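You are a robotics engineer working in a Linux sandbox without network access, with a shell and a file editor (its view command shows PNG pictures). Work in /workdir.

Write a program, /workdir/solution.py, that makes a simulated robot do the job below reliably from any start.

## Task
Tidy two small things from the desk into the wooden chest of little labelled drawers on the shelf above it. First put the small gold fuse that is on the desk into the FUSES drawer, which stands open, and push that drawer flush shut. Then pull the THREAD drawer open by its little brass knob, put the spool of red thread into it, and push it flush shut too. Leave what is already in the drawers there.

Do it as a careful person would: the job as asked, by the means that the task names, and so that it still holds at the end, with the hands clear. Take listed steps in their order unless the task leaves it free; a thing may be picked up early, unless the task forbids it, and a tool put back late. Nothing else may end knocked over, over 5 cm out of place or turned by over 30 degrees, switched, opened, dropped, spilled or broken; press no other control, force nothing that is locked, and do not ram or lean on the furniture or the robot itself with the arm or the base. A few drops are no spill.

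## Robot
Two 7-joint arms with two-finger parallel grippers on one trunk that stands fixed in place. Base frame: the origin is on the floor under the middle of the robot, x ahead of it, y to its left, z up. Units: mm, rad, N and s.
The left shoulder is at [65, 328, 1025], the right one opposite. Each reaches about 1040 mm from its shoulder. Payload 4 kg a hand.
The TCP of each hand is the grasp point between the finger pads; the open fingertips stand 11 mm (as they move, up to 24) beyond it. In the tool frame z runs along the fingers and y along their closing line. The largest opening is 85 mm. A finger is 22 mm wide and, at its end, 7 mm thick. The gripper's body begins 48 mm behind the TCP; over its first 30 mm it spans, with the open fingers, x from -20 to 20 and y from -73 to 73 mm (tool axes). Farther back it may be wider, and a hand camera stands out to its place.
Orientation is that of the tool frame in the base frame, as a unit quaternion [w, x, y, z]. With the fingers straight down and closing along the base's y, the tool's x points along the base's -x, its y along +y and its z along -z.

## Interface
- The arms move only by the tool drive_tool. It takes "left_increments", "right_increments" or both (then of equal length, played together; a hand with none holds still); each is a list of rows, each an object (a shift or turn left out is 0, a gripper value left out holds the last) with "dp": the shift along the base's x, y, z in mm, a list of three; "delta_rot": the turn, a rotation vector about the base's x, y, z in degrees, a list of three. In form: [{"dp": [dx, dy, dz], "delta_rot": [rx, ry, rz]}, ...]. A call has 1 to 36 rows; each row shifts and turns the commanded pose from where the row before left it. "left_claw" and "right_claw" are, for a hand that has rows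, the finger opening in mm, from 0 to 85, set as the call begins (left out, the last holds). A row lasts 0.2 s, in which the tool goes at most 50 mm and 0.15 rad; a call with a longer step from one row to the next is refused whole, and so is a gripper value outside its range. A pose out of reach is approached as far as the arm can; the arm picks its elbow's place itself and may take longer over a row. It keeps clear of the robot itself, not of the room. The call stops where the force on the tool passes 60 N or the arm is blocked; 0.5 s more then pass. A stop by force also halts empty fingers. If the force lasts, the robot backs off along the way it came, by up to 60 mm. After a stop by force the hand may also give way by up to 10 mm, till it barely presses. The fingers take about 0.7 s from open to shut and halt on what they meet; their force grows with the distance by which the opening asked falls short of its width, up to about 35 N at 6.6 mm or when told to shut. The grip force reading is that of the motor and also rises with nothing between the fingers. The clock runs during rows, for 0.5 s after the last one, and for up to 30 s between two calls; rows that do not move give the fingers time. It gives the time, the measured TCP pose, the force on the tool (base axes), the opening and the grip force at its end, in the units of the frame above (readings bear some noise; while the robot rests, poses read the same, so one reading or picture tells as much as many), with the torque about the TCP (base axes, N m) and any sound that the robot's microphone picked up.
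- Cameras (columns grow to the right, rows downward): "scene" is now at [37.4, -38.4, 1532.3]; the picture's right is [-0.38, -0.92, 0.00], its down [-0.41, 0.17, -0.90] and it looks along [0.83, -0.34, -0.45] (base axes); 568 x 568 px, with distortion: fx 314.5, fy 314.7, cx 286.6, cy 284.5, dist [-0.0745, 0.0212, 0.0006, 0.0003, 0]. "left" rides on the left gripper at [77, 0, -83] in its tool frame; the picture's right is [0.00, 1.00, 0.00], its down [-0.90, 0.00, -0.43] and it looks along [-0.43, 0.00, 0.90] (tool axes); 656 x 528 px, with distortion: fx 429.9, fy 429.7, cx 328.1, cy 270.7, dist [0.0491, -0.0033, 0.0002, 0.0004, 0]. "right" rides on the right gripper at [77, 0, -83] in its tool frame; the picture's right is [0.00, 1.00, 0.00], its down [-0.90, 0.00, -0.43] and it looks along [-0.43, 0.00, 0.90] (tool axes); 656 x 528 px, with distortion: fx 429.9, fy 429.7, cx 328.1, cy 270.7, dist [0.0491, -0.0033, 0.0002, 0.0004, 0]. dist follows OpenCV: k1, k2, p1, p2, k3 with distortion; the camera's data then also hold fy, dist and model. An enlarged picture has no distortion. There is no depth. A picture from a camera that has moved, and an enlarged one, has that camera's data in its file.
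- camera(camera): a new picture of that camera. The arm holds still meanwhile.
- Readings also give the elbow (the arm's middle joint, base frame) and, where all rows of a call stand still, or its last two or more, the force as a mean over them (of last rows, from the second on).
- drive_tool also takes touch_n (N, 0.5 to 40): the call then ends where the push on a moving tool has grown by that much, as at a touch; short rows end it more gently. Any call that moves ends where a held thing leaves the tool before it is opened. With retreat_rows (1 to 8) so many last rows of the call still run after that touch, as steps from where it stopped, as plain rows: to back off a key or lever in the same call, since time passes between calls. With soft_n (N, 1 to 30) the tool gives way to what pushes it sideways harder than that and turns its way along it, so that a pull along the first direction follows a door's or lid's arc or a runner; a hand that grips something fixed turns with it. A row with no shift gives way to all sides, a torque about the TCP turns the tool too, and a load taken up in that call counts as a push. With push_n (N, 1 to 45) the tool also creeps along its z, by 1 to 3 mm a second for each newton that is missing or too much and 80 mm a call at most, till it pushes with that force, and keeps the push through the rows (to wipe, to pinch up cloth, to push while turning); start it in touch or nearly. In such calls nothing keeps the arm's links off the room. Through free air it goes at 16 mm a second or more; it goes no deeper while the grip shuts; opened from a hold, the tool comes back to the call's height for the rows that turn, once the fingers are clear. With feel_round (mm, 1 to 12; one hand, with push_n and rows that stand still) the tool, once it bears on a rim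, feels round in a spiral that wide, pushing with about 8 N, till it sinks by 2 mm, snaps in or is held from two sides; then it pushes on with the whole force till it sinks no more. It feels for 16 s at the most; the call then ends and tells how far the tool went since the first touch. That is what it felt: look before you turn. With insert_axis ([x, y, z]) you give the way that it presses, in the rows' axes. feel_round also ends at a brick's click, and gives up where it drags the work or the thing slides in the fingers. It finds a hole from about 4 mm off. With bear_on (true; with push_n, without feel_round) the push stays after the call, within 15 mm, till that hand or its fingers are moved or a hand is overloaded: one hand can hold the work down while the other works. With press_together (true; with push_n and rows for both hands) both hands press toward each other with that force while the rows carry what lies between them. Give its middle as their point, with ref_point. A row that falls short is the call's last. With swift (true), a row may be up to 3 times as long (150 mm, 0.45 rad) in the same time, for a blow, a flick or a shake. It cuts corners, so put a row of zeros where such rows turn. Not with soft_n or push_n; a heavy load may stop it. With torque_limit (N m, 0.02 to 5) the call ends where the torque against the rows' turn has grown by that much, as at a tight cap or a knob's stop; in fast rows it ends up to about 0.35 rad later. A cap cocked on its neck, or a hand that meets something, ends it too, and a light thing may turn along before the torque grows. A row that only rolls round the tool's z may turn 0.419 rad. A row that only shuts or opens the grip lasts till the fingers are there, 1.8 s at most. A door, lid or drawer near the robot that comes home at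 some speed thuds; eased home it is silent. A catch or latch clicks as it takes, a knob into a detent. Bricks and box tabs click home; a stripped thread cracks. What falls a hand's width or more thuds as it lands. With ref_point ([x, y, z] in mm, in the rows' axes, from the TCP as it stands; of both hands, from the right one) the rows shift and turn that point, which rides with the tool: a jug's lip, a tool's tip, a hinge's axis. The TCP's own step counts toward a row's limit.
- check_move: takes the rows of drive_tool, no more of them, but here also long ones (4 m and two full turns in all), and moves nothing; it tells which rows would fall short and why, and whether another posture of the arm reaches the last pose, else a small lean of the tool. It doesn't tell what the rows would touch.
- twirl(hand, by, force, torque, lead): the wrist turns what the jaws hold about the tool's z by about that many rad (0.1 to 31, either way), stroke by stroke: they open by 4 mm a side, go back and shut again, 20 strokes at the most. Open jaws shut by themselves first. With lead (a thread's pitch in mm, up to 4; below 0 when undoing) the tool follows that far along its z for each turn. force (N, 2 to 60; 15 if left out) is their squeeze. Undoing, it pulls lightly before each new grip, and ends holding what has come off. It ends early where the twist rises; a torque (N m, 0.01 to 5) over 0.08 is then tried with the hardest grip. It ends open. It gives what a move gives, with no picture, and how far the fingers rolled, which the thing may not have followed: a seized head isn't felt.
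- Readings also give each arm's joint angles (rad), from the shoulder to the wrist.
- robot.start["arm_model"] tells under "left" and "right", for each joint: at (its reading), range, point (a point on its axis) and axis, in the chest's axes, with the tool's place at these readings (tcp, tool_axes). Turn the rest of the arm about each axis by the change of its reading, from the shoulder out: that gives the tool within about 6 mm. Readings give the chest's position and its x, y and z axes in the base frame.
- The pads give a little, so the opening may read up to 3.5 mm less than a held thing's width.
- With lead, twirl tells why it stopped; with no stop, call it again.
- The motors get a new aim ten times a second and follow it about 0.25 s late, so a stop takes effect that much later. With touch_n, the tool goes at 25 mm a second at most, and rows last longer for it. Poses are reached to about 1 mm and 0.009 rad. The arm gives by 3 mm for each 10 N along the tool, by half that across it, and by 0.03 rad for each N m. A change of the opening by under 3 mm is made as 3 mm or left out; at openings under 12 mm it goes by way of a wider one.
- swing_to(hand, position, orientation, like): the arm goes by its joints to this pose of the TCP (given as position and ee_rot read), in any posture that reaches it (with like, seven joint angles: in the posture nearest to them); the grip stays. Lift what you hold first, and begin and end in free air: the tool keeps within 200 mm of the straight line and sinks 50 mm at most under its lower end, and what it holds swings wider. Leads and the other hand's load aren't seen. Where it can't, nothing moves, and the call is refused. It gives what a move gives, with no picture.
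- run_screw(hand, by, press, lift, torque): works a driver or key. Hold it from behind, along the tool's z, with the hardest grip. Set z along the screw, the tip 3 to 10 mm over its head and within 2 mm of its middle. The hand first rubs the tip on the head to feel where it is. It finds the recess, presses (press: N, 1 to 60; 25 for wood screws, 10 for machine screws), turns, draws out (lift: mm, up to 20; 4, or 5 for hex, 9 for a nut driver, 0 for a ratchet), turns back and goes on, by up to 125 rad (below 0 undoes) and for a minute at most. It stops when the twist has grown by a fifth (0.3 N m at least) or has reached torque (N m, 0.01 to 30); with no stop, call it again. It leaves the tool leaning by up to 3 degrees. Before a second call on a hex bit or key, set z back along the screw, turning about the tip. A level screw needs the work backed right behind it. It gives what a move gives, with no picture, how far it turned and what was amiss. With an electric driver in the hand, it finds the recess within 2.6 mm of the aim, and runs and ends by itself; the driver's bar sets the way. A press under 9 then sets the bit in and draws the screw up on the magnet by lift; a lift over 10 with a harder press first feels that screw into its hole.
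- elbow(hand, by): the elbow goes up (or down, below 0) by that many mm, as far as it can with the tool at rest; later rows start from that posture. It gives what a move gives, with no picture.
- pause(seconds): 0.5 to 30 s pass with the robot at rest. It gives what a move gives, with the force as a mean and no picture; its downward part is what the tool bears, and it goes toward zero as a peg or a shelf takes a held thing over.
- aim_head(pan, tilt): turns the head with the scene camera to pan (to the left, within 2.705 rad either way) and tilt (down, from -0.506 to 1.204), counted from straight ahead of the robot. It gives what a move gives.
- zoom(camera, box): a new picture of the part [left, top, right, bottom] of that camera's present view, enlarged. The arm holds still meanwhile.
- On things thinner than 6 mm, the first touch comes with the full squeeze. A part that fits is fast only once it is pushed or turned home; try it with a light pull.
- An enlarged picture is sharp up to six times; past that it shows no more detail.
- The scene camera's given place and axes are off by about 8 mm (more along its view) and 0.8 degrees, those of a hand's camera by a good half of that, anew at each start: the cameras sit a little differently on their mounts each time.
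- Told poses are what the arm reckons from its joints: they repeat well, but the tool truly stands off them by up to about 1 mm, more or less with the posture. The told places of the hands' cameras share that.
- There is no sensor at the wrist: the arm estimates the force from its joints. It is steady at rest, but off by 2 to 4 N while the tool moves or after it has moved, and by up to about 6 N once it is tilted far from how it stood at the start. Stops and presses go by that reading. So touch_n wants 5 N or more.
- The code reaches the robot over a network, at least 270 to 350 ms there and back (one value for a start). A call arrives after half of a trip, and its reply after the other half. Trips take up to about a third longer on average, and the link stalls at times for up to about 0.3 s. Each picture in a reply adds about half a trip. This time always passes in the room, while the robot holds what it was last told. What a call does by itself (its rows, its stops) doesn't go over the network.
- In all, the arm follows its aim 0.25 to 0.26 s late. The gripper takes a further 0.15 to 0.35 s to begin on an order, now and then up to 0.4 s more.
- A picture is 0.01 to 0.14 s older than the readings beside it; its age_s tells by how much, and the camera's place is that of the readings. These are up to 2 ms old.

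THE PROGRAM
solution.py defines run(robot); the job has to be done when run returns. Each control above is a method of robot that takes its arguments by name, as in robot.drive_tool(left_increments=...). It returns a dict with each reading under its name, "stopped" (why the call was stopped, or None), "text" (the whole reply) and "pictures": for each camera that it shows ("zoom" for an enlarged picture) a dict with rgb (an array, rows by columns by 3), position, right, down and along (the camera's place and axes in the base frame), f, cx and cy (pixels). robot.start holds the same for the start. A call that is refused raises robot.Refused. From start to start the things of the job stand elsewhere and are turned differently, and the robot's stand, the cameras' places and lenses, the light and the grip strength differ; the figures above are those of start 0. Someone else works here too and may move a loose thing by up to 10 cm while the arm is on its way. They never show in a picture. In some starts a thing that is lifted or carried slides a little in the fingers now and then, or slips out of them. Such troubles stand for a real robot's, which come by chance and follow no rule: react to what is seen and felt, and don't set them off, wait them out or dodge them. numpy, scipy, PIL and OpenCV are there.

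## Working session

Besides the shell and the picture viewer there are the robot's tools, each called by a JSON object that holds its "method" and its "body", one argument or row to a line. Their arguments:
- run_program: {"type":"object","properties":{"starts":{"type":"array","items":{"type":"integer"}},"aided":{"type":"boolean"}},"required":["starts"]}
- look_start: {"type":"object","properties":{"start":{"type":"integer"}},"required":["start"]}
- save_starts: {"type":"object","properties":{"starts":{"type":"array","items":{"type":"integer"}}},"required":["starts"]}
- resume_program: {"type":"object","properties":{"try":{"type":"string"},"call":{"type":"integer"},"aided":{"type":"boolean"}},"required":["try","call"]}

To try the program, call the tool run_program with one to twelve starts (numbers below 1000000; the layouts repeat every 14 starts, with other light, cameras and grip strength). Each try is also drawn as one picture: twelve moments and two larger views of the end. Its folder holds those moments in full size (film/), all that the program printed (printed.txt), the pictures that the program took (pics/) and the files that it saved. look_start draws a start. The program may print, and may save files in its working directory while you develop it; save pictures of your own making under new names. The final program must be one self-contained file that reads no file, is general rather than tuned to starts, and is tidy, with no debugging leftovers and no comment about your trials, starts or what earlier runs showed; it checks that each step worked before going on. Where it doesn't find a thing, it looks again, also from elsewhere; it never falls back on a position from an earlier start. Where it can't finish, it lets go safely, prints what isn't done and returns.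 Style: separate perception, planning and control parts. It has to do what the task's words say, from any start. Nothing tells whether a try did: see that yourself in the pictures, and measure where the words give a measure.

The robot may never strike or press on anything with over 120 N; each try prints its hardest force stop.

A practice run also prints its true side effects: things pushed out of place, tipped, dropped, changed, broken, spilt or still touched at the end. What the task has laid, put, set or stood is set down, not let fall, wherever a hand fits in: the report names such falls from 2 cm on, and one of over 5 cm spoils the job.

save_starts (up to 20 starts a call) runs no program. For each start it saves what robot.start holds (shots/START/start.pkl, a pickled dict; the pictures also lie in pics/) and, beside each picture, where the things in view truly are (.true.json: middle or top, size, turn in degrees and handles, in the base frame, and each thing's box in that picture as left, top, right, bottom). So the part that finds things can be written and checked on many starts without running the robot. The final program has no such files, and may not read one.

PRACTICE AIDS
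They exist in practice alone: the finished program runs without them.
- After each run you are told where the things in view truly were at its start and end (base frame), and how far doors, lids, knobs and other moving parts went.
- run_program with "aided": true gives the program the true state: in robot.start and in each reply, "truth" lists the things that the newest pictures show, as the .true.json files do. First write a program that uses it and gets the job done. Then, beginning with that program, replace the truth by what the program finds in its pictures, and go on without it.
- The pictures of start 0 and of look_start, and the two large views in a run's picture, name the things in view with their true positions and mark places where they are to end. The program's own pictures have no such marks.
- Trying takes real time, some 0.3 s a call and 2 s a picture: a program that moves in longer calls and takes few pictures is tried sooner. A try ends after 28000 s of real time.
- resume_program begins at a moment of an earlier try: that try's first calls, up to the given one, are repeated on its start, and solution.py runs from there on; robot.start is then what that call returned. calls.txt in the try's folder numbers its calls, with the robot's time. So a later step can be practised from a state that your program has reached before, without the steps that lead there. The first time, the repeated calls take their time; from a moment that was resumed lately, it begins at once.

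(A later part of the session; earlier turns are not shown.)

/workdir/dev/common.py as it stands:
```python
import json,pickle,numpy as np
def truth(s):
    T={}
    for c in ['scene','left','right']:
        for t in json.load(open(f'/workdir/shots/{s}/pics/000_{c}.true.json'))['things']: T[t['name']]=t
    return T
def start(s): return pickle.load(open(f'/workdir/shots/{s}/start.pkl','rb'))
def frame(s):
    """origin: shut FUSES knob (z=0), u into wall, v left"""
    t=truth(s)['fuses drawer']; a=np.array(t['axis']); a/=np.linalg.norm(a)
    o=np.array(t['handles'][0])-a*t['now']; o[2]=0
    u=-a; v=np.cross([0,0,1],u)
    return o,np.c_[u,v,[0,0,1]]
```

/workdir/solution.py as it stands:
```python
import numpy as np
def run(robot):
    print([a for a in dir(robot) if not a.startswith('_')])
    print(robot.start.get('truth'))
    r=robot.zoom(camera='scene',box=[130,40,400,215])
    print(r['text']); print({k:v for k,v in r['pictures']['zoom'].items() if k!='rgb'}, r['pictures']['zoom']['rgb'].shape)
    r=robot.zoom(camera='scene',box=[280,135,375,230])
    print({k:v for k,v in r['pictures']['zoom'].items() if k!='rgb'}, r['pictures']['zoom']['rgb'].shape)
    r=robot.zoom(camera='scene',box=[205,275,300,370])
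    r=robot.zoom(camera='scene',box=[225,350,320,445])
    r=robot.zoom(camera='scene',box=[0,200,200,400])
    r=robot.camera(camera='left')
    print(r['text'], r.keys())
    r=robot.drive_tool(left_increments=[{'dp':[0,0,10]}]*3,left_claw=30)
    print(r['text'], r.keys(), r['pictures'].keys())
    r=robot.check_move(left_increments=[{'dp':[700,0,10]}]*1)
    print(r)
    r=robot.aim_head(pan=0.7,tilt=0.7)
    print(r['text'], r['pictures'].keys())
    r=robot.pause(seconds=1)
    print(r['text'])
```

{"method": "run_program", "body": {
  "starts": [8],
  "aided": true
}}

```text
start 8: the program ran to its end; ended at 8 s after 10 calls; force stops 0; side effects: none; picture: runs/002_start8/film.png
truly, at the start (base frame, mm): plug fuse middle [872.0, 242.0, 774.0], turned 72.0 degrees; fuses drawer middle [894.0, 44.0, 1261.0], slid to 110.0 (shut 0.0, open 115.0); thread drawer middle [1004.0, -61.0, 1261.0], slid to 0.0 (shut 0.0, open 115.0); thread spool middle [558.0, 60.0, 782.0], turned -124.0 degrees; brooch middle [580.0, -240.0, 766.0], turned -90.0 degrees; rechargeable battery middle [580.0, -463.0, 766.0], turned -90.0 degrees; pill cup middle [600.0, 470.0, 780.0], turned -90.0 degrees
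truly, at the end (base frame, mm): plug fuse middle [872.0, 242.0, 774.0], turned 72.0 degrees; fuses drawer middle [894.0, 44.0, 1261.0], slid to 110.0 (shut 0.0, open 115.0); thread drawer middle [1004.0, -61.0, 1261.0], slid to 0.0 (shut 0.0, open 115.0); thread spool middle [558.0, 60.0, 782.0], turned -124.0 degrees; brooch middle [580.0, -240.0, 766.0], turned -90.0 degrees; rechargeable battery middle [580.0, -463.0, 766.0], turned -90.0 degrees
truly, parts that move: fuses drawer slides from 0 (shut) to 115 (open) mm: 110 at the start, 110 to 110 on the way, 110 at the end; thread drawer slides from 0 (shut) to 115 (open) mm: 0 at the start, 0 to 0 on the way, 0 at the end
se', 'centre': [872.0, 242.0, 774.0], 'size': [28.0, 27.0, 28.0], 'yaw': 72.0, 'tilt': 0, 'foot_top_z': [760.0, 788.0]}, {'name': 'fuses drawer', 'centre': [894.0, 44.0, 1261.0], 'handles': [[795.0, 44.0, 1259.0]], 'moves': 'slides', 'axis': [-1.0, 0.0, 0.0], 'now': 110.0, 'shut_open': [0.0, 115.0]}, {'name': 'thread drawer', 'centre': [1004.0, -61.0, 1261.0], 'handles': [[904.0, -61.0, 1259.0]], 'moves': 'slides', 'axis': [-1.0, 0.0, 0.0], 'now': 0.0, 'shut_open': [0.0, 115.0]}, {'name': 'thread spool', 'centre': [558.0, 60.0, 782.0], 'size': [30.0, 29.0, 44.0], 'yaw': -124.0, 'tilt': 0, 'foot_top_z': [760.0, 804.0]}, {'name': 'brooch', 'centre': [580.0, -240.0, 766.0], 'size': [36.0, 35.0, 11.0], 'yaw': -90.0, 'tilt': 0, 'foot_top_z': [760.0, 771.0]}, {'name': 'rechargeable battery', 'centre': [580.0, -463.0, 766.0], 'size': [14.0, 50.0, 14.0], 'yaw': -90.0, 'tilt': 22, 'foot_top_z': [757.0, 776.0]}], 'pictures': {}}
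time_s: 5.8
left_position: [372.9, 335.4, 1159.4]
left_ee_rot: [0.001, 0.001, 1.0, 0.0]
left_wrist_force: [-0.6, 3.3, 0.8]
left_moment: [-0.41, -0.13, -0.11]
left_opening: 30.0
left_finger_force: 0.0
left_joint angles: [-1.887, -0.288, -1.407, 1.471, -0.286, 1.71, -2.697]
left_elbow: [89.0, 207.0, 1425.9]
right_position: [374.2, -334.8, 1129.2]
right_ee_rot: [0.001, -0.001, 1.0, 0.0]
right_wrist_force: [0.0, 0.2, -0.1]
right_moment: [-0.01, 0.0, 0.01]
right_opening: 85.1
right_finger_force: 0.0
right_joint angles: [-1.915, -0.384, -1.333, 1.567, -0.375, 1.66, -2.576]
right_elbow: [105.0, -172.0, 1412.1]
chest position: [0.1, -0.1, 1024.8]
chest axes: [[1.0, 0.0, 0.0], [0.0, 1.0, 0.0], [0.0, 0.0, 1.0]]
head pan, tilt: [0.7, 0.698] dict_keys([])
time_s: 7.7
left_position: [372.9, 335.4, 1159.4]
left_ee_rot: [0.001, 0.001, 1.0, 0.0]
left_wrist_force: [-0.7, 3.3, 0.8]
left_mean force: [-0.64, 3.35, 0.77]
left_moment: [-0.41, -0.15, -0.1]
left_opening: 30.0
left_finger_force: 0.0
left_joint angles: [-1.887, -0.288, -1.407, 1.471, -0.286, 1.71, -2.697]
left_elbow: [89.0, 207.0, 1425.9]
right_position: [374.2, -334.8, 1129.2]
right_ee_rot: [0.001, -0.001, 1.0, 0.0]
right_wrist_force: [-0.1, 0.1, -0.1]
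right_mean force: [-0.03, 0.09, 0.04]
right_moment: [0.02, 0.0, 0.0]
right_opening: 85.1
right_finger_force: 0.0
right_joint angles: [-1.915, -0.384, -1.332, 1.567, -0.375, 1.66, -2.576]
right_elbow: [105.0, -172.0, 1412.1]
chest position: [0.1, -0.1, 1024.8]
chest axes: [[1.0, 0.0, 0.0], [0.0, 1.0, 0.0], [0.0, 0.0, 1.0]]
head pan, tilt: [0.7, 0.698]
```

```bash
cd /workdir; ls -R runs | head -60; cut -c1-900 runs/002_start8/printed.txt | head -120; cat runs/002_start8/calls.txt | cut -c1-200
```

```text
runs:
002_start8

runs/002_start8:
calls.txt
film
film.png
pics
printed.txt
solution.py

runs/002_start8/film:
00_0s.png
01_0s.png
02_0s.png
03_6s.png
04_6s.png
05_6s.png
06_6s.png
07_6s.png
08_6s.png
09_8s.png
10_8s.png
11_8s.png

runs/002_start8/pics:
000_left.json
000_left.png
000_right.json
000_right.png
000_scene.json
000_scene.png
001_zoom.json
001_zoom.png
002_zoom.json
002_zoom.png
003_zoom.json
003_zoom.png
004_zoom.json
004_zoom.png
005_zoom.json
005_zoom.png
006_left.json
006_left.png
['Refused', 'start']
[{'name': 'plug fuse', 'centre': [872.0, 242.0, 774.0], 'size': [28.0, 27.0, 28.0], 'yaw': 72.0, 'tilt': 0, 'foot_top_z': [760.0, 788.0]}, {'name': 'fuses drawer', 'centre': [894.0, 44.0, 1261.0], 'handles': [[795.0, 44.0, 1259.0]], 'moves': 'slides', 'axis': [-1.0, 0.0, 0.0], 'now': 110.0, 'shut_open': [0.0, 115.0]}, {'name': 'thread drawer', 'centre': [1004.0, -61.0, 1261.0], 'handles': [[904.0, -61.0, 1259.0]], 'moves': 'slides', 'axis': [-1.0, 0.0, 0.0], 'now': 0.0, 'shut_open': [0.0, 115.0]}, {'name': 'thread spool', 'centre': [558.0, 60.0, 782.0], 'size': [30.0, 29.0, 44.0], 'yaw': -124.0, 'tilt': 0, 'foot_top_z': [760.0, 804.0]}, {'name': 'brooch', 'centre': [580.0, -240.0, 766.0], 'size': [36.0, 35.0, 11.0], 'yaw': -90.0, 'tilt': 0, 'foot_top_z': [760.0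, 771.0]}, {'name': 'rechargeable battery', 'centre': [580.0, -463.0, 766.0], 'size': [14.0, 50.0, 14.0], 'yaw': -90.0, 'tilt': 2
2.00 times; it has an f, cx and cy of its own
{'position': array([  40.7,   14.2, 1520.7]), 'right': array([ 0.1451, -0.9894,  0.    ]), 'down': array([-0.542 , -0.0795, -0.8366]), 'along': array([ 0.8278,  0.1214, -0.5478]), 'f': 624.5, 'cx': 330.4, 'cy': 611.4, 'age_s': 0.032} (568, 568, 3)
{'position': array([  40.7,   14.2, 1520.7]), 'right': array([ 0.1451, -0.9894,  0.    ]), 'down': array([-0.542 , -0.0795, -0.8366]), 'along': array([ 0.8278,  0.1214, -0.5478]), 'f': 1807.4, 'cx': 42.4, 'cy': 883.4, 'age_s': 0.041} (568, 568, 3)
taken dict_keys(['stopped', 'text', 'taken', 'truth', 'pictures'])
time_s: 3.9
left_position: [372.9, 335.4, 1159.6]
left_ee_rot: [0.001, 0.001, 1.0, 0.001]
left_wrist_force: [-0.6, 3.4, 0.7]
left_moment: [-0.41, -0.14, -0.11]
left_opening: 30.0
left_finger_force: 0.1
left_joint angles: [-1.885, -0.288, -1.405, 1.471, -0.286, 1.71, -2.697]
left_elbow: [89.0, 207.0, 1425.9]
right_position: [374.2, -334.8, 1129.2]
right_ee_rot: [0.001, -0.001, 1.0, -0.001]
right_wrist_force: [0.0, 0.1, 0.1]
right_moment: [0.01, 0.0, 0.0]
right_opening: 85.1
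right_finger_force: 0.1
right_joint angles: [-1.915, -0.386, -1.332, 1.567, -0.375, 1.66, -2.576]
right_elbow: [105.9, -171.9, 1412.0]
left joints allow a turn about the tool's z of: [5.934, -0.873]
chest position: [0.1, -0.1, 1024.8]
chest axes: [[1.0, 0.0, 0.0], [0.0, 1.0, 0.0], [0.0, 0.0, 1.0]]
head pan, tilt: [0.145, 0.579] dict_keys(['stopped', 'text', 'time_s', 'left_position', 'left_ee_rot', 'left_wrist_force', 'left_moment', 'left_opening', 'left_finger_force', 'left_joint angles', 'left_elbow', 'right_position', 'right_ee_rot', 'right_wrist_force', 'right_moment', 'right_opening', 'right_finger_force', 'right_joint angles', 'right_elbow', "left joints allow a turn about the tool's z of", 'chest position', 'chest axes', 'head pan, tilt', 'truth', 'pictures']) dict_keys([])
{'stopped': None, 'text': 'left hand would fall short: row 1 (row 1: joint 1, 6 at its end (1 is at the shoulder); short by 445.0 mm and 0.0 rad; no clear posture reaches the last pose from here)', 'left hand would fall short': 'row 1 (row 1: joint 1, 6 at its end (1 is at the shoulder); short by 445.0 mm and 0.0 rad; no clear posture reaches the last pose from here)', 'truth': [{'name': 'plug fuse', 'centre': [872.0, 242.0, 774.0], 'size': [28.0, 27.0, 28.0], 'yaw': 72.0, 'tilt': 0, 'foot_top_z': [760.0, 788.0]}, {'name': 'fuses drawer', 'centre': [894.0, 44.0, 1261.0], 'handles': [[795.0, 44.0, 1259.0]], 'moves': 'slides', 'axis': [-1.0, 0.0, 0.0], 'now': 110.0, 'shut_open': [0.0, 115.0]}, {'name': 'thread drawer', 'centre': [1004.0, -61.0, 1261.0], 'handles': [[904.0, -61.0, 1259.0]], 'moves': 'slides', 'axis': [-1.0, 0.0, 0.0], 'now': 0.0, 'shut_open': [0.0, 115.0]}, {'name': 'thread
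time_s: 5.8
left_position: [372.9, 335.4, 1159.4]
left_ee_rot: [0.001, 0.001, 1.0, 0.0]
left_wrist_force: [-0.6, 3.3, 0.8]
left_moment: [-0.41, -0.13, -0.11]
left_opening: 30.0
left_finger_force: 0.0
left_joint angles: [-1.887, -0.288, -1.407, 1.471, -0.286, 1.71, -2.697]
left_elbow: [89.0, 207.0, 1425.9]
right_position: [374.2, -334.8, 1129.2]
right_ee_rot: [0.001, -0.001, 1.0, 0.0]
right_wrist_force: [0.0, 0.2, -0.1]
right_moment: [-0.01, 0.0, 0.01]
right_opening: 85.1
right_finger_force: 0.0
right_joint angles: [-1.915, -0.384, -1.333, 1.567, -0.375, 1.66, -2.576]
right_elbow: [105.0, -172.0, 1412.1]
chest position: [0.1, -0.1, 1024.8]
chest axes: [[1.0, 0.0, 0.0], [0.0, 1.0, 0.0], [0.0, 0.0, 1.0]]
head pan, tilt: [0.7, 0.698] dict_keys([])
time_s: 7.7
left_position: [372.9, 335.4, 1159.4]
left_ee_rot: [0.001, 0.001, 1.0, 0.0]
left_wrist_force: [-0.7, 3.3, 0.8]
left_mean force: [-0.64, 3.35, 0.77]
left_moment: [-0.41, -0.15, -0.1]
left_opening: 30.0
left_finger_force: 0.0
left_joint angles: [-1.887, -0.288, -1.407, 1.471, -0.286, 1.71, -2.697]
left_elbow: [89.0, 207.0, 1425.9]
right_position: [374.2, -334.8, 1129.2]
right_ee_rot: [0.001, -0.001, 1.0, 0.0]
right_wrist_force: [-0.1, 0.1, -0.1]
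right_mean force: [-0.03, 0.09, 0.04]
right_moment: [0.02, 0.0, 0.0]
right_opening: 85.1
right_finger_force: 0.0
right_joint angles: [-1.915, -0.384, -1.332, 1.567, -0.375, 1.66, -2.576]
right_elbow: [105.0, -172.0, 1412.1]
chest position: [0.1, -0.1, 1024.8]
chest axes: [[1.0, 0.0, 0.0], [0.0, 1.0, 0.0], [0.0, 0.0, 1.0]]
head pan, tilt: [0.7, 0.698]
1 0.2 s zoom
2 0.6 s zoom
3 1.1 s zoom
4 1.5 s zoom
5 1.9 s zoom
6 2.4 s camera
7 3.9 s drive_tool
8 4.2 s check_move
9 5.8 s aim_head
10 7.7 s pause
```

View /workdir/runs/002_start8/film.png

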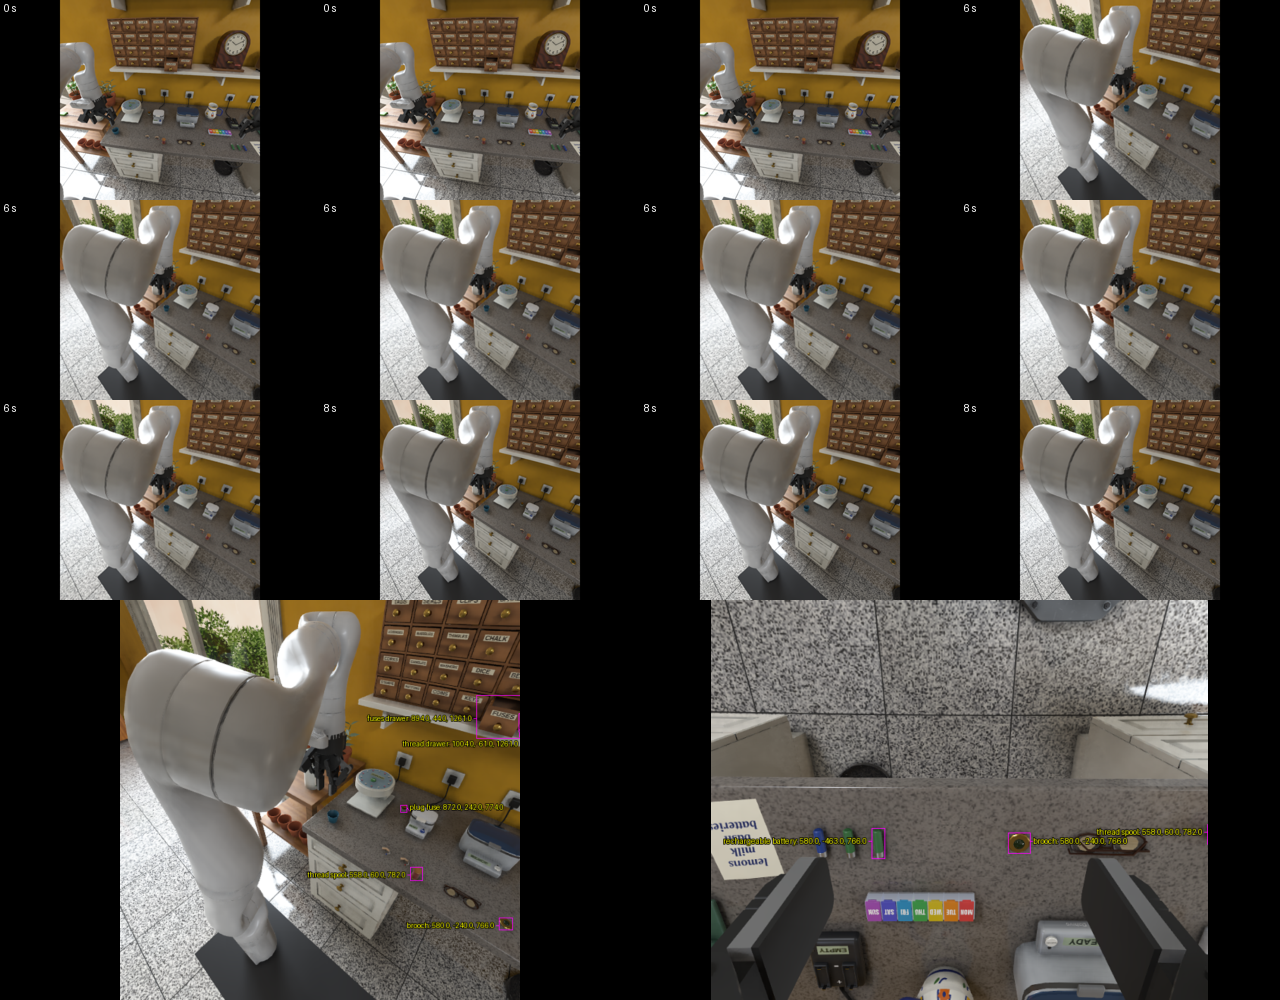

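```bash
cd /workdir; cat > dev/mont.py <<'E'
import sys
from PIL import Image, ImageDraw
def mont(files,out,cols=3,size=None):
    ims=[Image.open(f).convert('RGB') for f in files]
    if size: ims=[i.resize((size,int(size*i.height/i.width))) for i in ims]
    w=max(i.width for i in ims);h=max(i.height for i in ims)
    W=Image.new('RGB',(w*min(cols,len(ims)),h*((len(ims)+cols-1)//cols)))
    d=ImageDraw.Draw(W)
    for k,i in enumerate(ims):
        W.paste(i,(w*(k%cols),h*(k//cols))); d.text((w*(k%cols)+3,h*(k//cols)+3),'/'.join(files[k].split('/')[-3::2]),fill=(0,255,255))
    W.save(out)
if __name__=='__main__':
    cols=int(sys.argv[1]); size=int(sys.argv[2])
    mont(sys.argv[3:],'/workdir/pics/m.png',cols,size)
E
python3 dev/mont.py 3 0 runs/002_start8/pics/00[1-5]_zoom.png; for s in $(seq 0 13); do python3 -c "
import pickle;s=pickle.load(open('shots/$s/start.pkl','rb'));print($s,s['left_joint angles'],s['right_joint angles'],s['pictures']['scene']['position'])"; done
```

```text
0 [1.904, -0.579, 1.161, 1.62, 0.538, 1.749, 2.433] [2.039, -0.733, 1.049, 1.616, 0.649, 1.874, 2.239] [  37.4  -38.4 1532.3]
1 [-1.859, -0.255, -1.454, 1.567, -0.255, 1.604, -2.74] [-1.916, -0.386, -1.333, 1.567, -0.375, 1.663, -2.571] [  33.5   45.6 1529.8]
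2 [1.904, -0.579, 1.161, 1.62, 0.536, 1.749, 2.435] [2.039, -0.733, 1.047, 1.618, 0.653, 1.874, 2.238] [  29.5  -51.8 1528.1]
3 [-1.859, -0.257, -1.454, 1.569, -0.253, 1.602, -2.74] [-1.915, -0.384, -1.332, 1.567, -0.375, 1.662, -2.574] [   2.2  -80.3 1525. ]
4 [-1.861, -0.255, -1.454, 1.567, -0.253, 1.604, -2.742] [-1.913, -0.384, -1.332, 1.569, -0.375, 1.662, -2.574] [  34.6   38.7 1523. ]
5 [1.904, -0.579, 1.161, 1.62, 0.536, 1.749, 2.435] [2.039, -0.733, 1.047, 1.618, 0.653, 1.874, 2.238] [  29.1  -56.8 1538.8]
6 [1.904, -0.581, 1.161, 1.621, 0.536, 1.749, 2.435] [2.039, -0.733, 1.047, 1.618, 0.653, 1.874, 2.238] [  27.8  -56.9 1533.2]
7 [1.902, -0.579, 1.162, 1.62, 0.538, 1.747, 2.435] [2.039, -0.733, 1.047, 1.618, 0.653, 1.874, 2.238] [  29.8  -49.  1524.2]
8 [-1.861, -0.257, -1.456, 1.567, -0.255, 1.604, -2.742] [-1.915, -0.384, -1.332, 1.567, -0.375, 1.66, -2.576] [  40.7   14.2 1520.7]
9 [-1.861, -0.255, -1.454, 1.567, -0.253, 1.604, -2.742] [-1.915, -0.384, -1.332, 1.569, -0.375, 1.66, -2.576] [  43.7   12.3 1529.8]
10 [-1.861, -0.255, -1.456, 1.566, -0.253, 1.602, -2.735] [-1.915, -0.384, -1.332, 1.567, -0.375, 1.662, -2.576] [  43.2  -14.3 1528.7]
11 [-1.861, -0.257, -1.454, 1.569, -0.255, 1.604, -2.74] [-1.918, -0.384, -1.332, 1.569, -0.375, 1.66, -2.576] [  41.8   -8.2 1521.8]
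12 [-1.861, -0.253, -1.457, 1.566, -0.251, 1.604, -2.738] [-1.916, -0.384, -1.332, 1.569, -0.375, 1.66, -2.574] [  32.3   44.  1523.2]
13 [-1.862, -0.257, -1.456, 1.567, -0.255, 1.604, -2.742] [-1.915, -0.384, -1.333, 1.566, -0.374, 1.663, -2.576] [  40.3   21.1 1523.2]
```

View /workdir/pics/m.png

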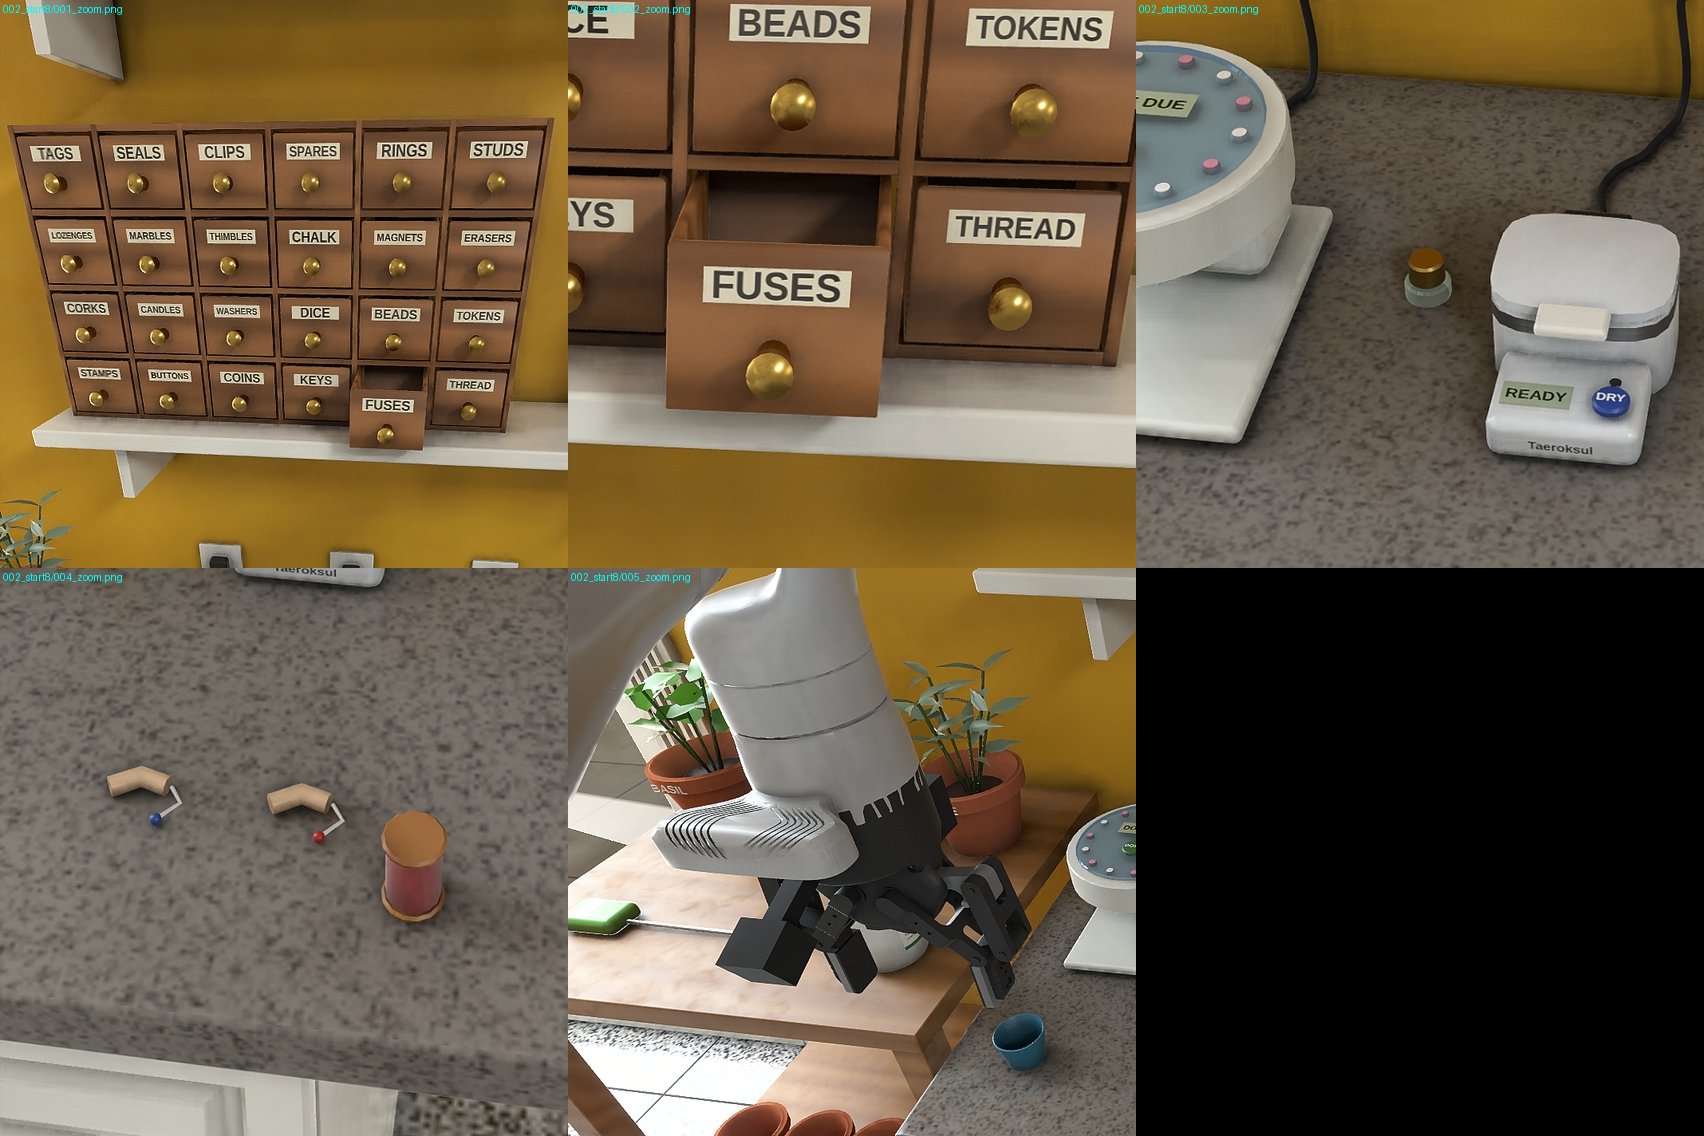

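```bash
cd /workdir; cat > dev/kin.py <<'E'
import numpy as np
from scipy.spatial.transform import Rotation as Rot

def unit(v):
    v=np.asarray(v,float); return v/np.linalg.norm(v)

class Arm:
    def __init__(self,start,hand):
        m=start['arm_model'][hand]
        C=np.array(start['chest axes']).T; c=np.array(start['chest position'])
        self.at=np.array(m['at']); self.lo,self.hi=np.array(m['range']).T
        self.P=np.array(m['point'])@C.T+c
        self.A=np.array(m['axis'])@C.T; self.A/=np.linalg.norm(self.A,axis=1)[:,None]
        self.tcp=C@np.array(m['tcp'])+c
        self.R=Rot.from_matrix(C@np.array(m['tool_axes']).T).as_matrix()
        self.K=np.array([np.cross(np.eye(3),a) for a in self.A])
    def fk(self,q):
        R=np.eye(3);t=np.zeros(3);P=[];A=[]
        for i in range(7):
            P.append(R@self.P[i]+t);A.append(R@self.A[i])
            d=q[i]-self.at[i];K=self.K[i]
            Ri=np.eye(3)+np.sin(d)*K+(1-np.cos(d))*K@K
            t=R@(self.P[i]-Ri@self.P[i])+t;R=R@Ri
        return R@self.tcp+t,R@self.R,np.array(P),np.array(A)
    def ik(self,p,R,q0,n=60):
        q=np.array(q0,float)
        for _ in range(n):
            x,Rx,P,A=self.fk(q)
            e=np.r_[p-x,300*Rot.from_matrix(R@Rx.T).as_rotvec()]
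            if np.abs(e).max()<.05: break
            J=np.r_[np.cross(A,x-P).T,300*A.T]
            dq=J.T@np.linalg.solve(J@J.T+25*np.eye(6),e)
            dq*=min(1,.3/np.abs(dq).max())
            q=np.clip(q+dq,self.lo+.03,self.hi-.03)
        return q,np.linalg.norm(e)

def tool_rot(yaw,pitch,up=True):
    """fingers point along heading yaw, pitch below level (deg); camera on the upper side if up"""
    y,p=np.radians([yaw,pitch])
    z=np.array([np.cos(y)*np.cos(p),np.sin(y)*np.cos(p),-np.sin(p)])
    x=np.array([np.cos(y)*np.sin(p),np.sin(y)*np.sin(p),np.cos(p)])*(1 if up else -1)
    return np.c_[x,np.cross(z,x),z]
def quat(R): return np.roll(Rot.from_matrix(R).as_quat(),1).tolist()
def mat(q): return Rot.from_quat(np.roll(q,-1)).as_matrix()
E
cd dev; python3 -c "
from common import *; from kin import *
np.set_printoptions(precision=3,suppress=True)
s0=start(0);s1=start(1)
for h in ['left','right']:
    a=Arm(s0,h)
    print(a.fk(s1[h+'_joint angles'])[:2], s1[h+'_position'])
    x,R,P,A=a.fk(np.zeros(7)); print(x,R,P,A,sep='\n')
    a=Arm(s1,h)
    x,R,P,A=a.fk(np.zeros(7)); print(x,R,P,A,sep='\n')
"
```

```text
(array([ 373.479,  335.049, 1129.804]), array([[-1.   ,  0.001,  0.001],
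       [ 0.001,  1.   , -0.002],
       [-0.001, -0.002, -1.   ]])) [373.6, 335.7, 1129.5]
[  60.035  328.437 2069.626]
[[-1. -0. -0.]
 [ 0. -1.  0.]
 [-0.  0.  1.]]
[[  60.     329.8    896.5  ]
 [  60.033  335.208 1024.9  ]
 [  60.024  341.549 1235.312]
 [  60.     335.186 1445.728]
 [  60.083  328.829 1654.198]
 [  60.021  328.589 1760.126]
 [  60.021  328.436 1927.626]]
[[ 0.  0. -1.]
 [-0.  1.  0.]
 [-0. -0.  1.]
 [-0.  1.  0.]
 [ 0. -0.  1.]
 [ 0.  1.  0.]
 [-0.  0.  1.]]
[  60.066  328.68  2069.356]
[[-1. -0.  0.]
 [ 0. -1. -0.]
 [ 0. -0.  1.]]
[[  60.     330.     896.4  ]
 [  60.042  335.412 1024.8  ]
 [  59.959  341.788 1235.206]
 [  60.036  335.459 1445.574]
 [  60.024  329.04  1653.993]
 [  60.075  328.879 1759.856]
 [  60.062  328.709 1927.256]]
[[ 0.  0. -1.]
 [-0.  1.  0.]
 [-0.  0.  1.]
 [ 0.  1.  0.]
 [ 0. -0.  1.]
 [ 0.  1.  0.]
 [ 0. -0.  1.]]
(array([ 373.669, -334.965, 1129.523]), array([[-1.   , -0.006, -0.   ],
       [-0.006,  1.   , -0.001],
       [ 0.   , -0.001, -1.   ]])) [373.6, -335.0, 1129.4]
[  59.837 -328.792 2069.491]
[[-1.  0. -0.]
 [-0. -1. -0.]
 [-0. -0.  1.]]
[[  60.    -330.2    896.5  ]
 [  59.978 -335.567 1024.9  ]
 [  60.017 -341.99  1235.289]
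 [  59.94  -335.596 1445.604]
 [  59.911 -329.239 1653.996]
 [  59.895 -329.051 1759.988]
 [  59.859 -328.865 1927.391]]
[[ 0.  0.  1.]
 [-0.  1.  0.]
 [-0. -0. -1.]
 [-0.  1.  0.]
 [ 0.  0. -1.]
 [-0.  1.  0.]
 [ 0.  0. -1.]]
[  60.068 -328.598 2069.484]
[[-1. -0. -0.]
 [ 0. -1.  0.]
 [-0.  0.  1.]]
[[  60.    -330.     896.4  ]
 [  60.036 -335.408 1024.8  ]
 [  59.977 -341.754 1235.194]
 [  59.969 -335.382 1445.599]
 [  60.    -329.011 1654.079]
 [  59.98  -328.86  1759.984]
 [  60.028 -328.632 1927.484]]
[[ 0.  0.  1.]
 [ 0.  1.  0.]
 [-0.  0. -1.]
 [ 0.  1. -0.]
 [-0. -0. -1.]
 [ 0.  1. -0.]
 [ 0. -0. -1.]]
```

```bash
cd /workdir; cat > dev/explib.py <<'E'
import time
class Ex:
    def __init__(s,robot):
        s.r=robot; s.last=robot.start; s.arms={h:Arm(robot.start,h) for h in('left','right')} if 'arm_model' in robot.start else None
    def pose(s,h): return np.array(s.last[h+'_position']),mat(s.last[h+'_ee_rot'])
    def show(s,h,tag=''):
        l=s.last; print(tag,l['time_s'],l['stopped'],l[h+'_position'],'q',l[h+'_joint angles'],'F',l[h+'_wrist_force'],'op',l[h+'_opening'],l[h+'_finger_force'],'el',l[h+'_elbow'], [x for x in l['text'].split('\n') if 'sound' in x or 'heard' in x])
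    def swing(s,h,p,R,like=None):
        kw={}
        if like is not None:
            q,e=s.arms[h].ik(np.array(p,float),R,like); print('ik',np.round(q,2),round(e,2)); kw['like']=q.tolist()
        try: s.last=s.r.swing_to(hand=h,position=list(map(float,p)),orientation=quat(R),**kw)
        except s.r.Refused as e: print('refused',e); return
        s.show(h,'swing')
    def line(s,h,p,R=None,step=30,claw=None,**kw):
        p0,R0=s.pose(h); R=R0 if R is None else R
        d=np.array(p,float)-p0; w=Rot.from_matrix(R@R0.T).as_rotvec()
        n=max(1,int(np.ceil(max(np.linalg.norm(d)/step,np.linalg.norm(w)/.12))))
        a={h+'_increments':[{'dp':(d/n).tolist(),'delta_rot':np.degrees(w/n).tolist()}]*n}
        if claw is not None: a[h+'_claw']=claw
        s.last=s.r.drive_tool(**a,**kw); s.show(h,'line')
    def claw(s,h,w):
        s.last=s.r.drive_tool(**{h+'_increments':[{}],h+'_claw':w}); s.show(h,'claw')
    def cam(s,c): return s.r.camera(camera=c)
def cam_pose(c,target,roll_up=True):
    """tool pose whose camera sits at c and looks at target"""
    d=unit(np.array(target,float)-c); yaw=np.degrees(np.arctan2(d[1],d[0])); pitch=np.degrees(np.arcsin(-d[2]))-25.4
    R=tool_rot(yaw,pitch); return np.array(c)-R@[77,0,-83],R
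E
cat > dev/main.py <<'E'
def run(robot):
    e=Ex(robot)
    e.swing('left',[500,100,1250],tool_rot(0,0),like=[0.5,-0.3,-1,2,0,-1,0])
    p,R=cam_pose([420,-280,1280],[420,100,1280])
    e.swing('right',p,R)
    e.cam('scene');e.cam('right')
    e.claw('left',28); e.cam('right'); e.cam('left')
    robot.zoom(camera='right',box=[178,120,478,360])
    R2=tool_rot(0,0)@Rot.from_euler('z',90,degrees=True).as_matrix()
    e.line('left',[500,100,1270],R2); e.cam('right'); robot.zoom(camera='right',box=[178,120,478,360])
    e.claw('left',45); robot.zoom(camera='right',box=[178,120,478,360])
    e.line('left',[500,100,1270],tool_rot(0,0),claw=85)
    e.line('left',[720,100,1360],tool_rot(-20,25)); e.cam('left'); e.cam('scene')
    e.line('left',[800,60,1345],tool_rot(-20,28)); e.cam('left'); e.cam('scene')
    p,R=cam_pose([720,-200,1370],[870,44,1260])
    e.swing('right',p,R); e.cam('right')
    e.line('left',[700,100,1345],tool_rot(-20,28));
    e.cam('right')
    p,R=cam_pose([700,-80,1330],[900,-61,1260])
    e.line('right',p,R); e.cam('right')
E
cat dev/kin.py dev/explib.py dev/main.py > solution.py
```

```text
(no output)
```

{"method": "run_program", "body": {
  "starts": [8]
}}

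```text
start 8: the program ran to its end; ended at 51 s after 26 calls; force stops 0; side effects: none; picture: runs/003_start8/film.png
truly, at the start (base frame, mm): plug fuse middle [872.0, 242.0, 774.0], turned 72.0 degrees; fuses drawer middle [894.0, 44.0, 1261.0], slid to 110.0 (shut 0.0, open 115.0); thread drawer middle [1004.0, -61.0, 1261.0], slid to 0.0 (shut 0.0, open 115.0); thread spool middle [558.0, 60.0, 782.0], turned -124.0 degrees; brooch middle [580.0, -240.0, 766.0], turned -90.0 degrees; rechargeable battery middle [580.0, -463.0, 766.0], turned -90.0 degrees; pill cup middle [600.0, 470.0, 780.0], turned -90.0 degrees
truly, at the end (base frame, mm): plug fuse middle [872.0, 242.0, 774.0], turned 72.0 degrees; fuses drawer inside top [896.0, 44.0, 1239.0], turned -90.0 degrees; fuses drawer middle [894.0, 44.0, 1261.0], slid to 110.0 (shut 0.0, open 115.0); thread drawer middle [1004.0, -61.0, 1261.0], slid to 0.0 (shut 0.0, open 115.0); thread spool middle [965.0, -49.0, 1261.0], turned -90.0 degrees; tokens drawer middle [1004.0, -61.0, 1346.0], slid to 0.0 (shut 0.0, open 115.0); beads drawer middle [1004.0, 44.0, 1346.0], slid to 0.0 (shut 0.0, open 115.0); erasers drawer middle [1004.0, -61.0, 1431.0], slid to -0.0 (shut 0.0, open 115.0); magnets drawer middle [1004.0, 44.0, 1431.0], slid to 0.0 (shut 0.0, open 115.0); keys drawer middle [1004.0, 149.0, 1261.0], slid to 0.0 (shut 0.0, open 115.0); dice drawer middle [1004.0, 149.0, 1346.0], slid to 0.0 (shut 0.0, open 115.0); chalk drawer middle [1004.0, 149.0, 1431.0], slid to 0.0 (shut 0.0, open 115.0); studs drawer middle [1004.0, -61.0, 1516.0], slid to 0.0 (shut 0.0, open 115.0); rings drawer middle [1004.0, 44.0, 1516.0], slid to 0.0 (shut 0.0, open 115.0); coins drawer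 middle [1004.0, 254.0, 1261.0], slid to 0.0 (shut 0.0, open 115.0); thimbles drawer middle [1004.0, 254.0, 1431.0], slid to 0.0 (shut 0.0, open 115.0)
truly, parts that move: fuses drawer slides from 0 (shut) to 115 (open) mm: 110 at the start, 110 to 110 on the way, 110 at the end; thread drawer slides from 0 (shut) to 115 (open) mm: 0 at the start, 0 to 0 on the way, 0 at the end; dice drawer slides from 0 (shut) to 115 (open) mm: 0 at the start, 0 to 0 on the way, 0 at the end; beads drawer slides from 0 (shut) to 115 (open) mm: 0 at the start, 0 to 0 on the way, 0 at the end; chalk drawer slides from 0 (shut) to 115 (open) mm: 0 at the start, 0 to 0 on the way, 0 at the end; magnets drawer slides from 0 (shut) to 115 (open) mm: 0 at the start, 0 to 0 on the way, 0 at the end; keys drawer slides from 0 (shut) to 115 (open) mm: 0 at the start, 0 to 0 on the way, 0 at the end; washers drawer slides from 0 (shut) to 115 (open) mm: 0 at the start, 0 to 0 on the way, 0 at the end
ik [-0.88 -0.46 -1.46  2.17 -1.12 -0.57  0.52] 0.01
swing 10.1 None [500.2, 100.1, 1250.2] q [-0.881, -0.494, -1.424, 2.175, -1.084, -0.52, 0.471] F [6.5, 4.5, -2.6] op 85.1 0.1 el [-79.0, 179.1, 1391.8] []
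refused it found no way there; nothing moved
claw 13.1 None [500.1, 100.2, 1250.0] q [-0.88, -0.494, -1.424, 2.175, -1.084, -0.52, 0.471] F [6.6, 4.3, -2.7] op 28.0 0.0 el [-79.0, 179.1, 1391.8] []
line 18.1 None [500.1, 99.9, 1269.7] q [-0.948, -0.75, -1.197, 2.136, -0.588, -0.194, 1.457] F [5.1, 4.8, -2.1] op 28.0 0.0 el [-118.1, 99.1, 1328.9] []
claw 20.4 None [500.1, 100.0, 1269.7] q [-0.948, -0.75, -1.196, 2.136, -0.586, -0.19, 1.457] F [5.9, 2.9, -2.1] op 45.1 0.0 el [-118.0, 99.0, 1328.0] []
line 24.4 None [499.9, 99.9, 1269.5] q [-0.831, -0.503, -1.347, 2.126, -1.183, -0.461, 0.6] F [4.8, 3.5, -1.7] op 85.1 0.0 el [-87.9, 183.1, 1390.1] []
line 26.9 None [720.1, 100.2, 1360.0] q [-2.152, -0.49, -1.782, 1.091, -1.108, 0.913, 0.637] F [1.9, 2.3, -3.0] op 85.1 0.1 el [161.0, 151.9, 1393.0] []
line 29.5 None [800.2, 60.5, 1344.9] q [-2.459, -0.705, -1.871, 0.656, -1.189, 1.068, 0.391] F [4.0, 3.9, -3.1] op 85.1 0.1 el [266.9, 145.0, 1341.1] []
swing 44.3 None [766.3, -124.6, 1299.0] q [-0.089, 0.627, 0.031, 1.241, -1.805, 1.187, 1.923] F [1.6, -2.7, 0.5] op 85.1 0.1 el [304.9, -357.0, 1366.0] []
line 46.4 None [699.5, 100.0, 1344.4] q [-2.08, -0.48, -1.723, 1.136, -1.073, 0.948, 0.62] F [4.3, 2.2, -1.2] op 85.1 0.1 el [146.1, 149.0, 1395.0] []
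line 50.1 None [789.5, -71.1, 1264.5] q [1.225, 0.904, 1.422, 1.604, -3.032, 0.445, 2.135] F [0.3, -1.8, 1.0] op 85.1 0.2 el [183.0, -19.0, 1280.0] []
```

```bash
cd /workdir; ls runs/003_start8/pics/*.png; cat runs/003_start8/calls.txt;  python3 dev/mont.py 3 0 runs/003_start8/pics/01[0-9]_*.png runs/003_start8/pics/009*.png
```

```text
runs/003_start8/pics/000_left.png
runs/003_start8/pics/000_right.png
runs/003_start8/pics/000_scene.png
runs/003_start8/pics/004_scene.png
runs/003_start8/pics/005_right.png
runs/003_start8/pics/007_right.png
runs/003_start8/pics/008_left.png
runs/003_start8/pics/009_zoom.png
runs/003_start8/pics/012_right.png
runs/003_start8/pics/013_zoom.png
runs/003_start8/pics/015_zoom.png
runs/003_start8/pics/019_left.png
runs/003_start8/pics/020_scene.png
runs/003_start8/pics/022_left.png
runs/003_start8/pics/023_scene.png
runs/003_start8/pics/026_right.png
runs/003_start8/pics/028_right.png
runs/003_start8/pics/031_right.png
1 10.1 s swing_to
2 10.7 s camera
3 11.2 s camera
4 13.1 s drive_tool
5 13.5 s camera
6 13.9 s camera
7 14.4 s zoom
8 18.1 s drive_tool
9 18.4 s camera
10 18.8 s zoom
11 20.4 s drive_tool
12 20.7 s zoom
13 24.4 s drive_tool
14 26.9 s drive_tool
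15 27.2 s camera
16 27.7 s camera
17 29.5 s drive_tool
18 29.8 s camera
19 30.3 s camera
20 44.3 s swing_to
21 44.6 s camera
22 46.4 s drive_tool
23 46.7 s camera
24 50.1 s drive_tool
25 50.4 s camera
```

View /workdir/pics/m.png

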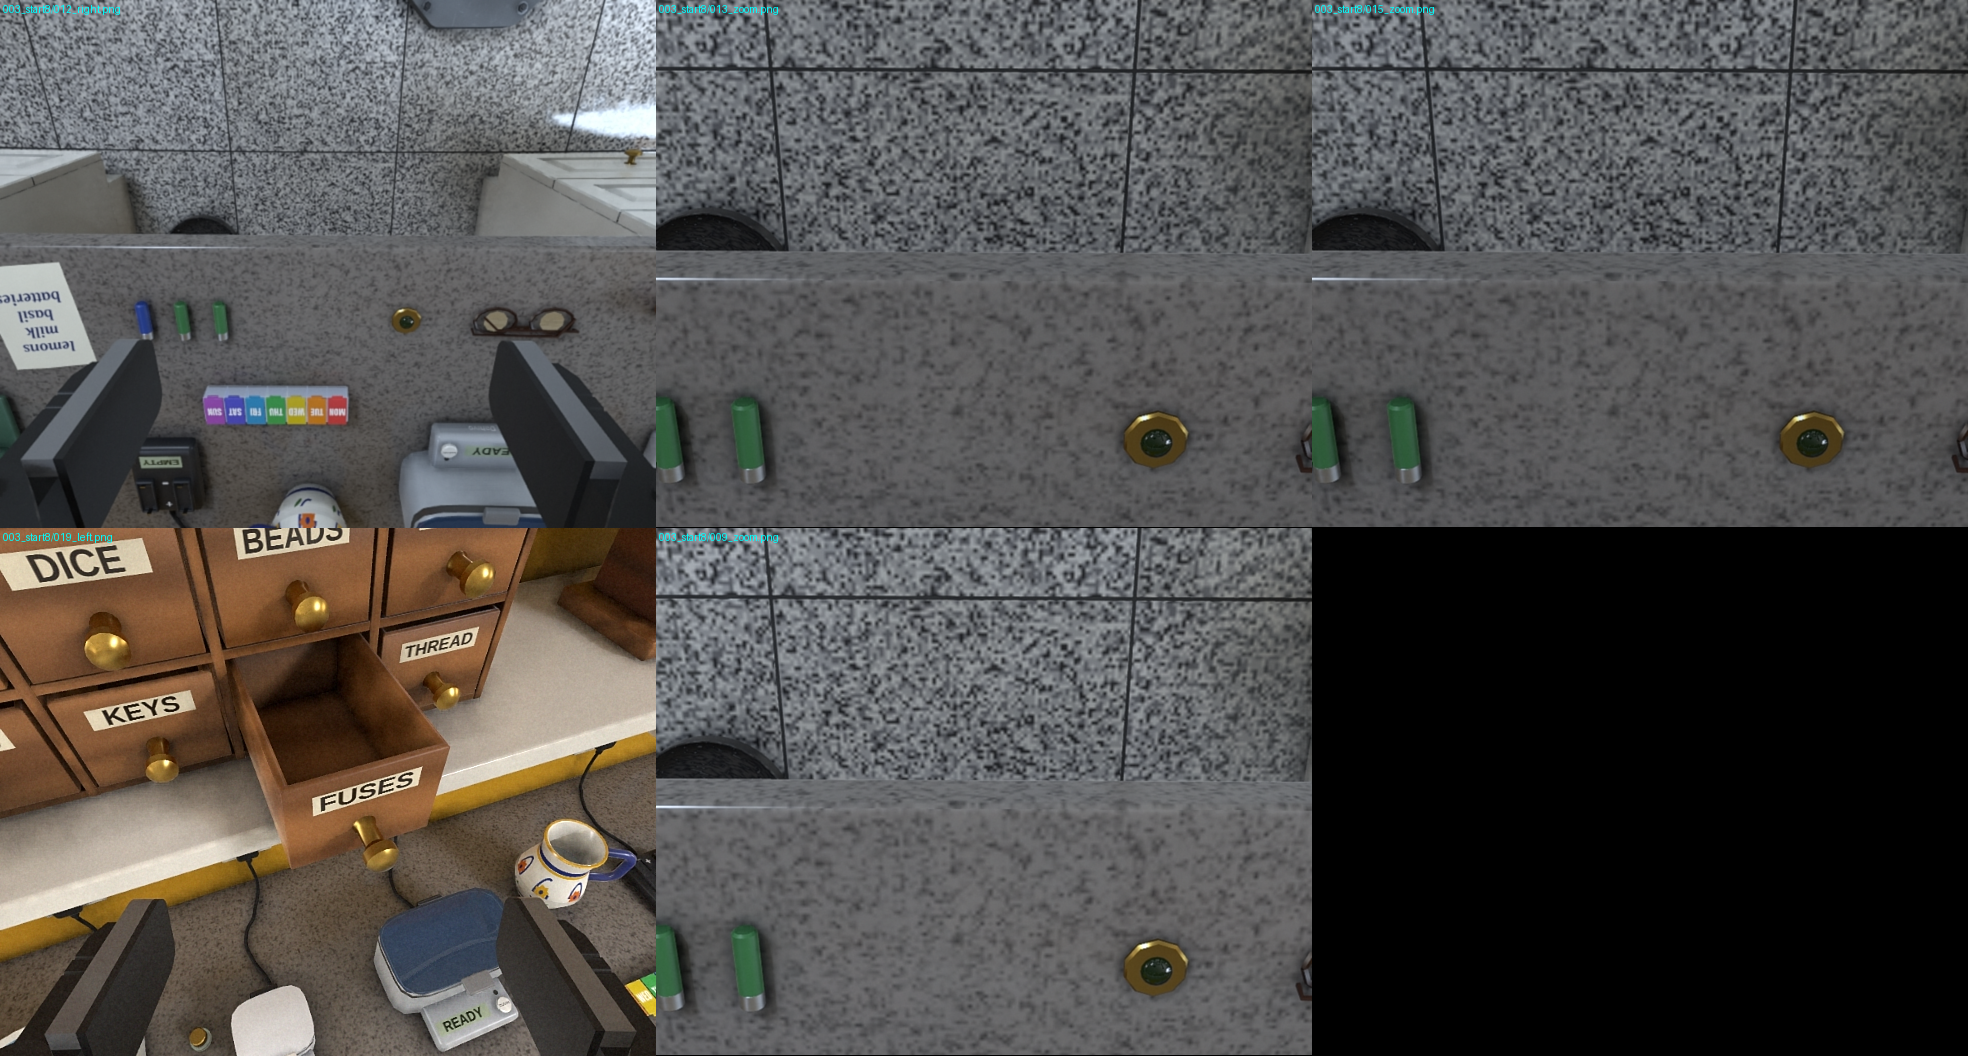

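```bash
cd /workdir; python3 dev/mont.py 3 0 runs/003_start8/pics/0{22_left,23_scene,26_right,28_right,31_right,04_scene}.png
```

```text
(no output)
```

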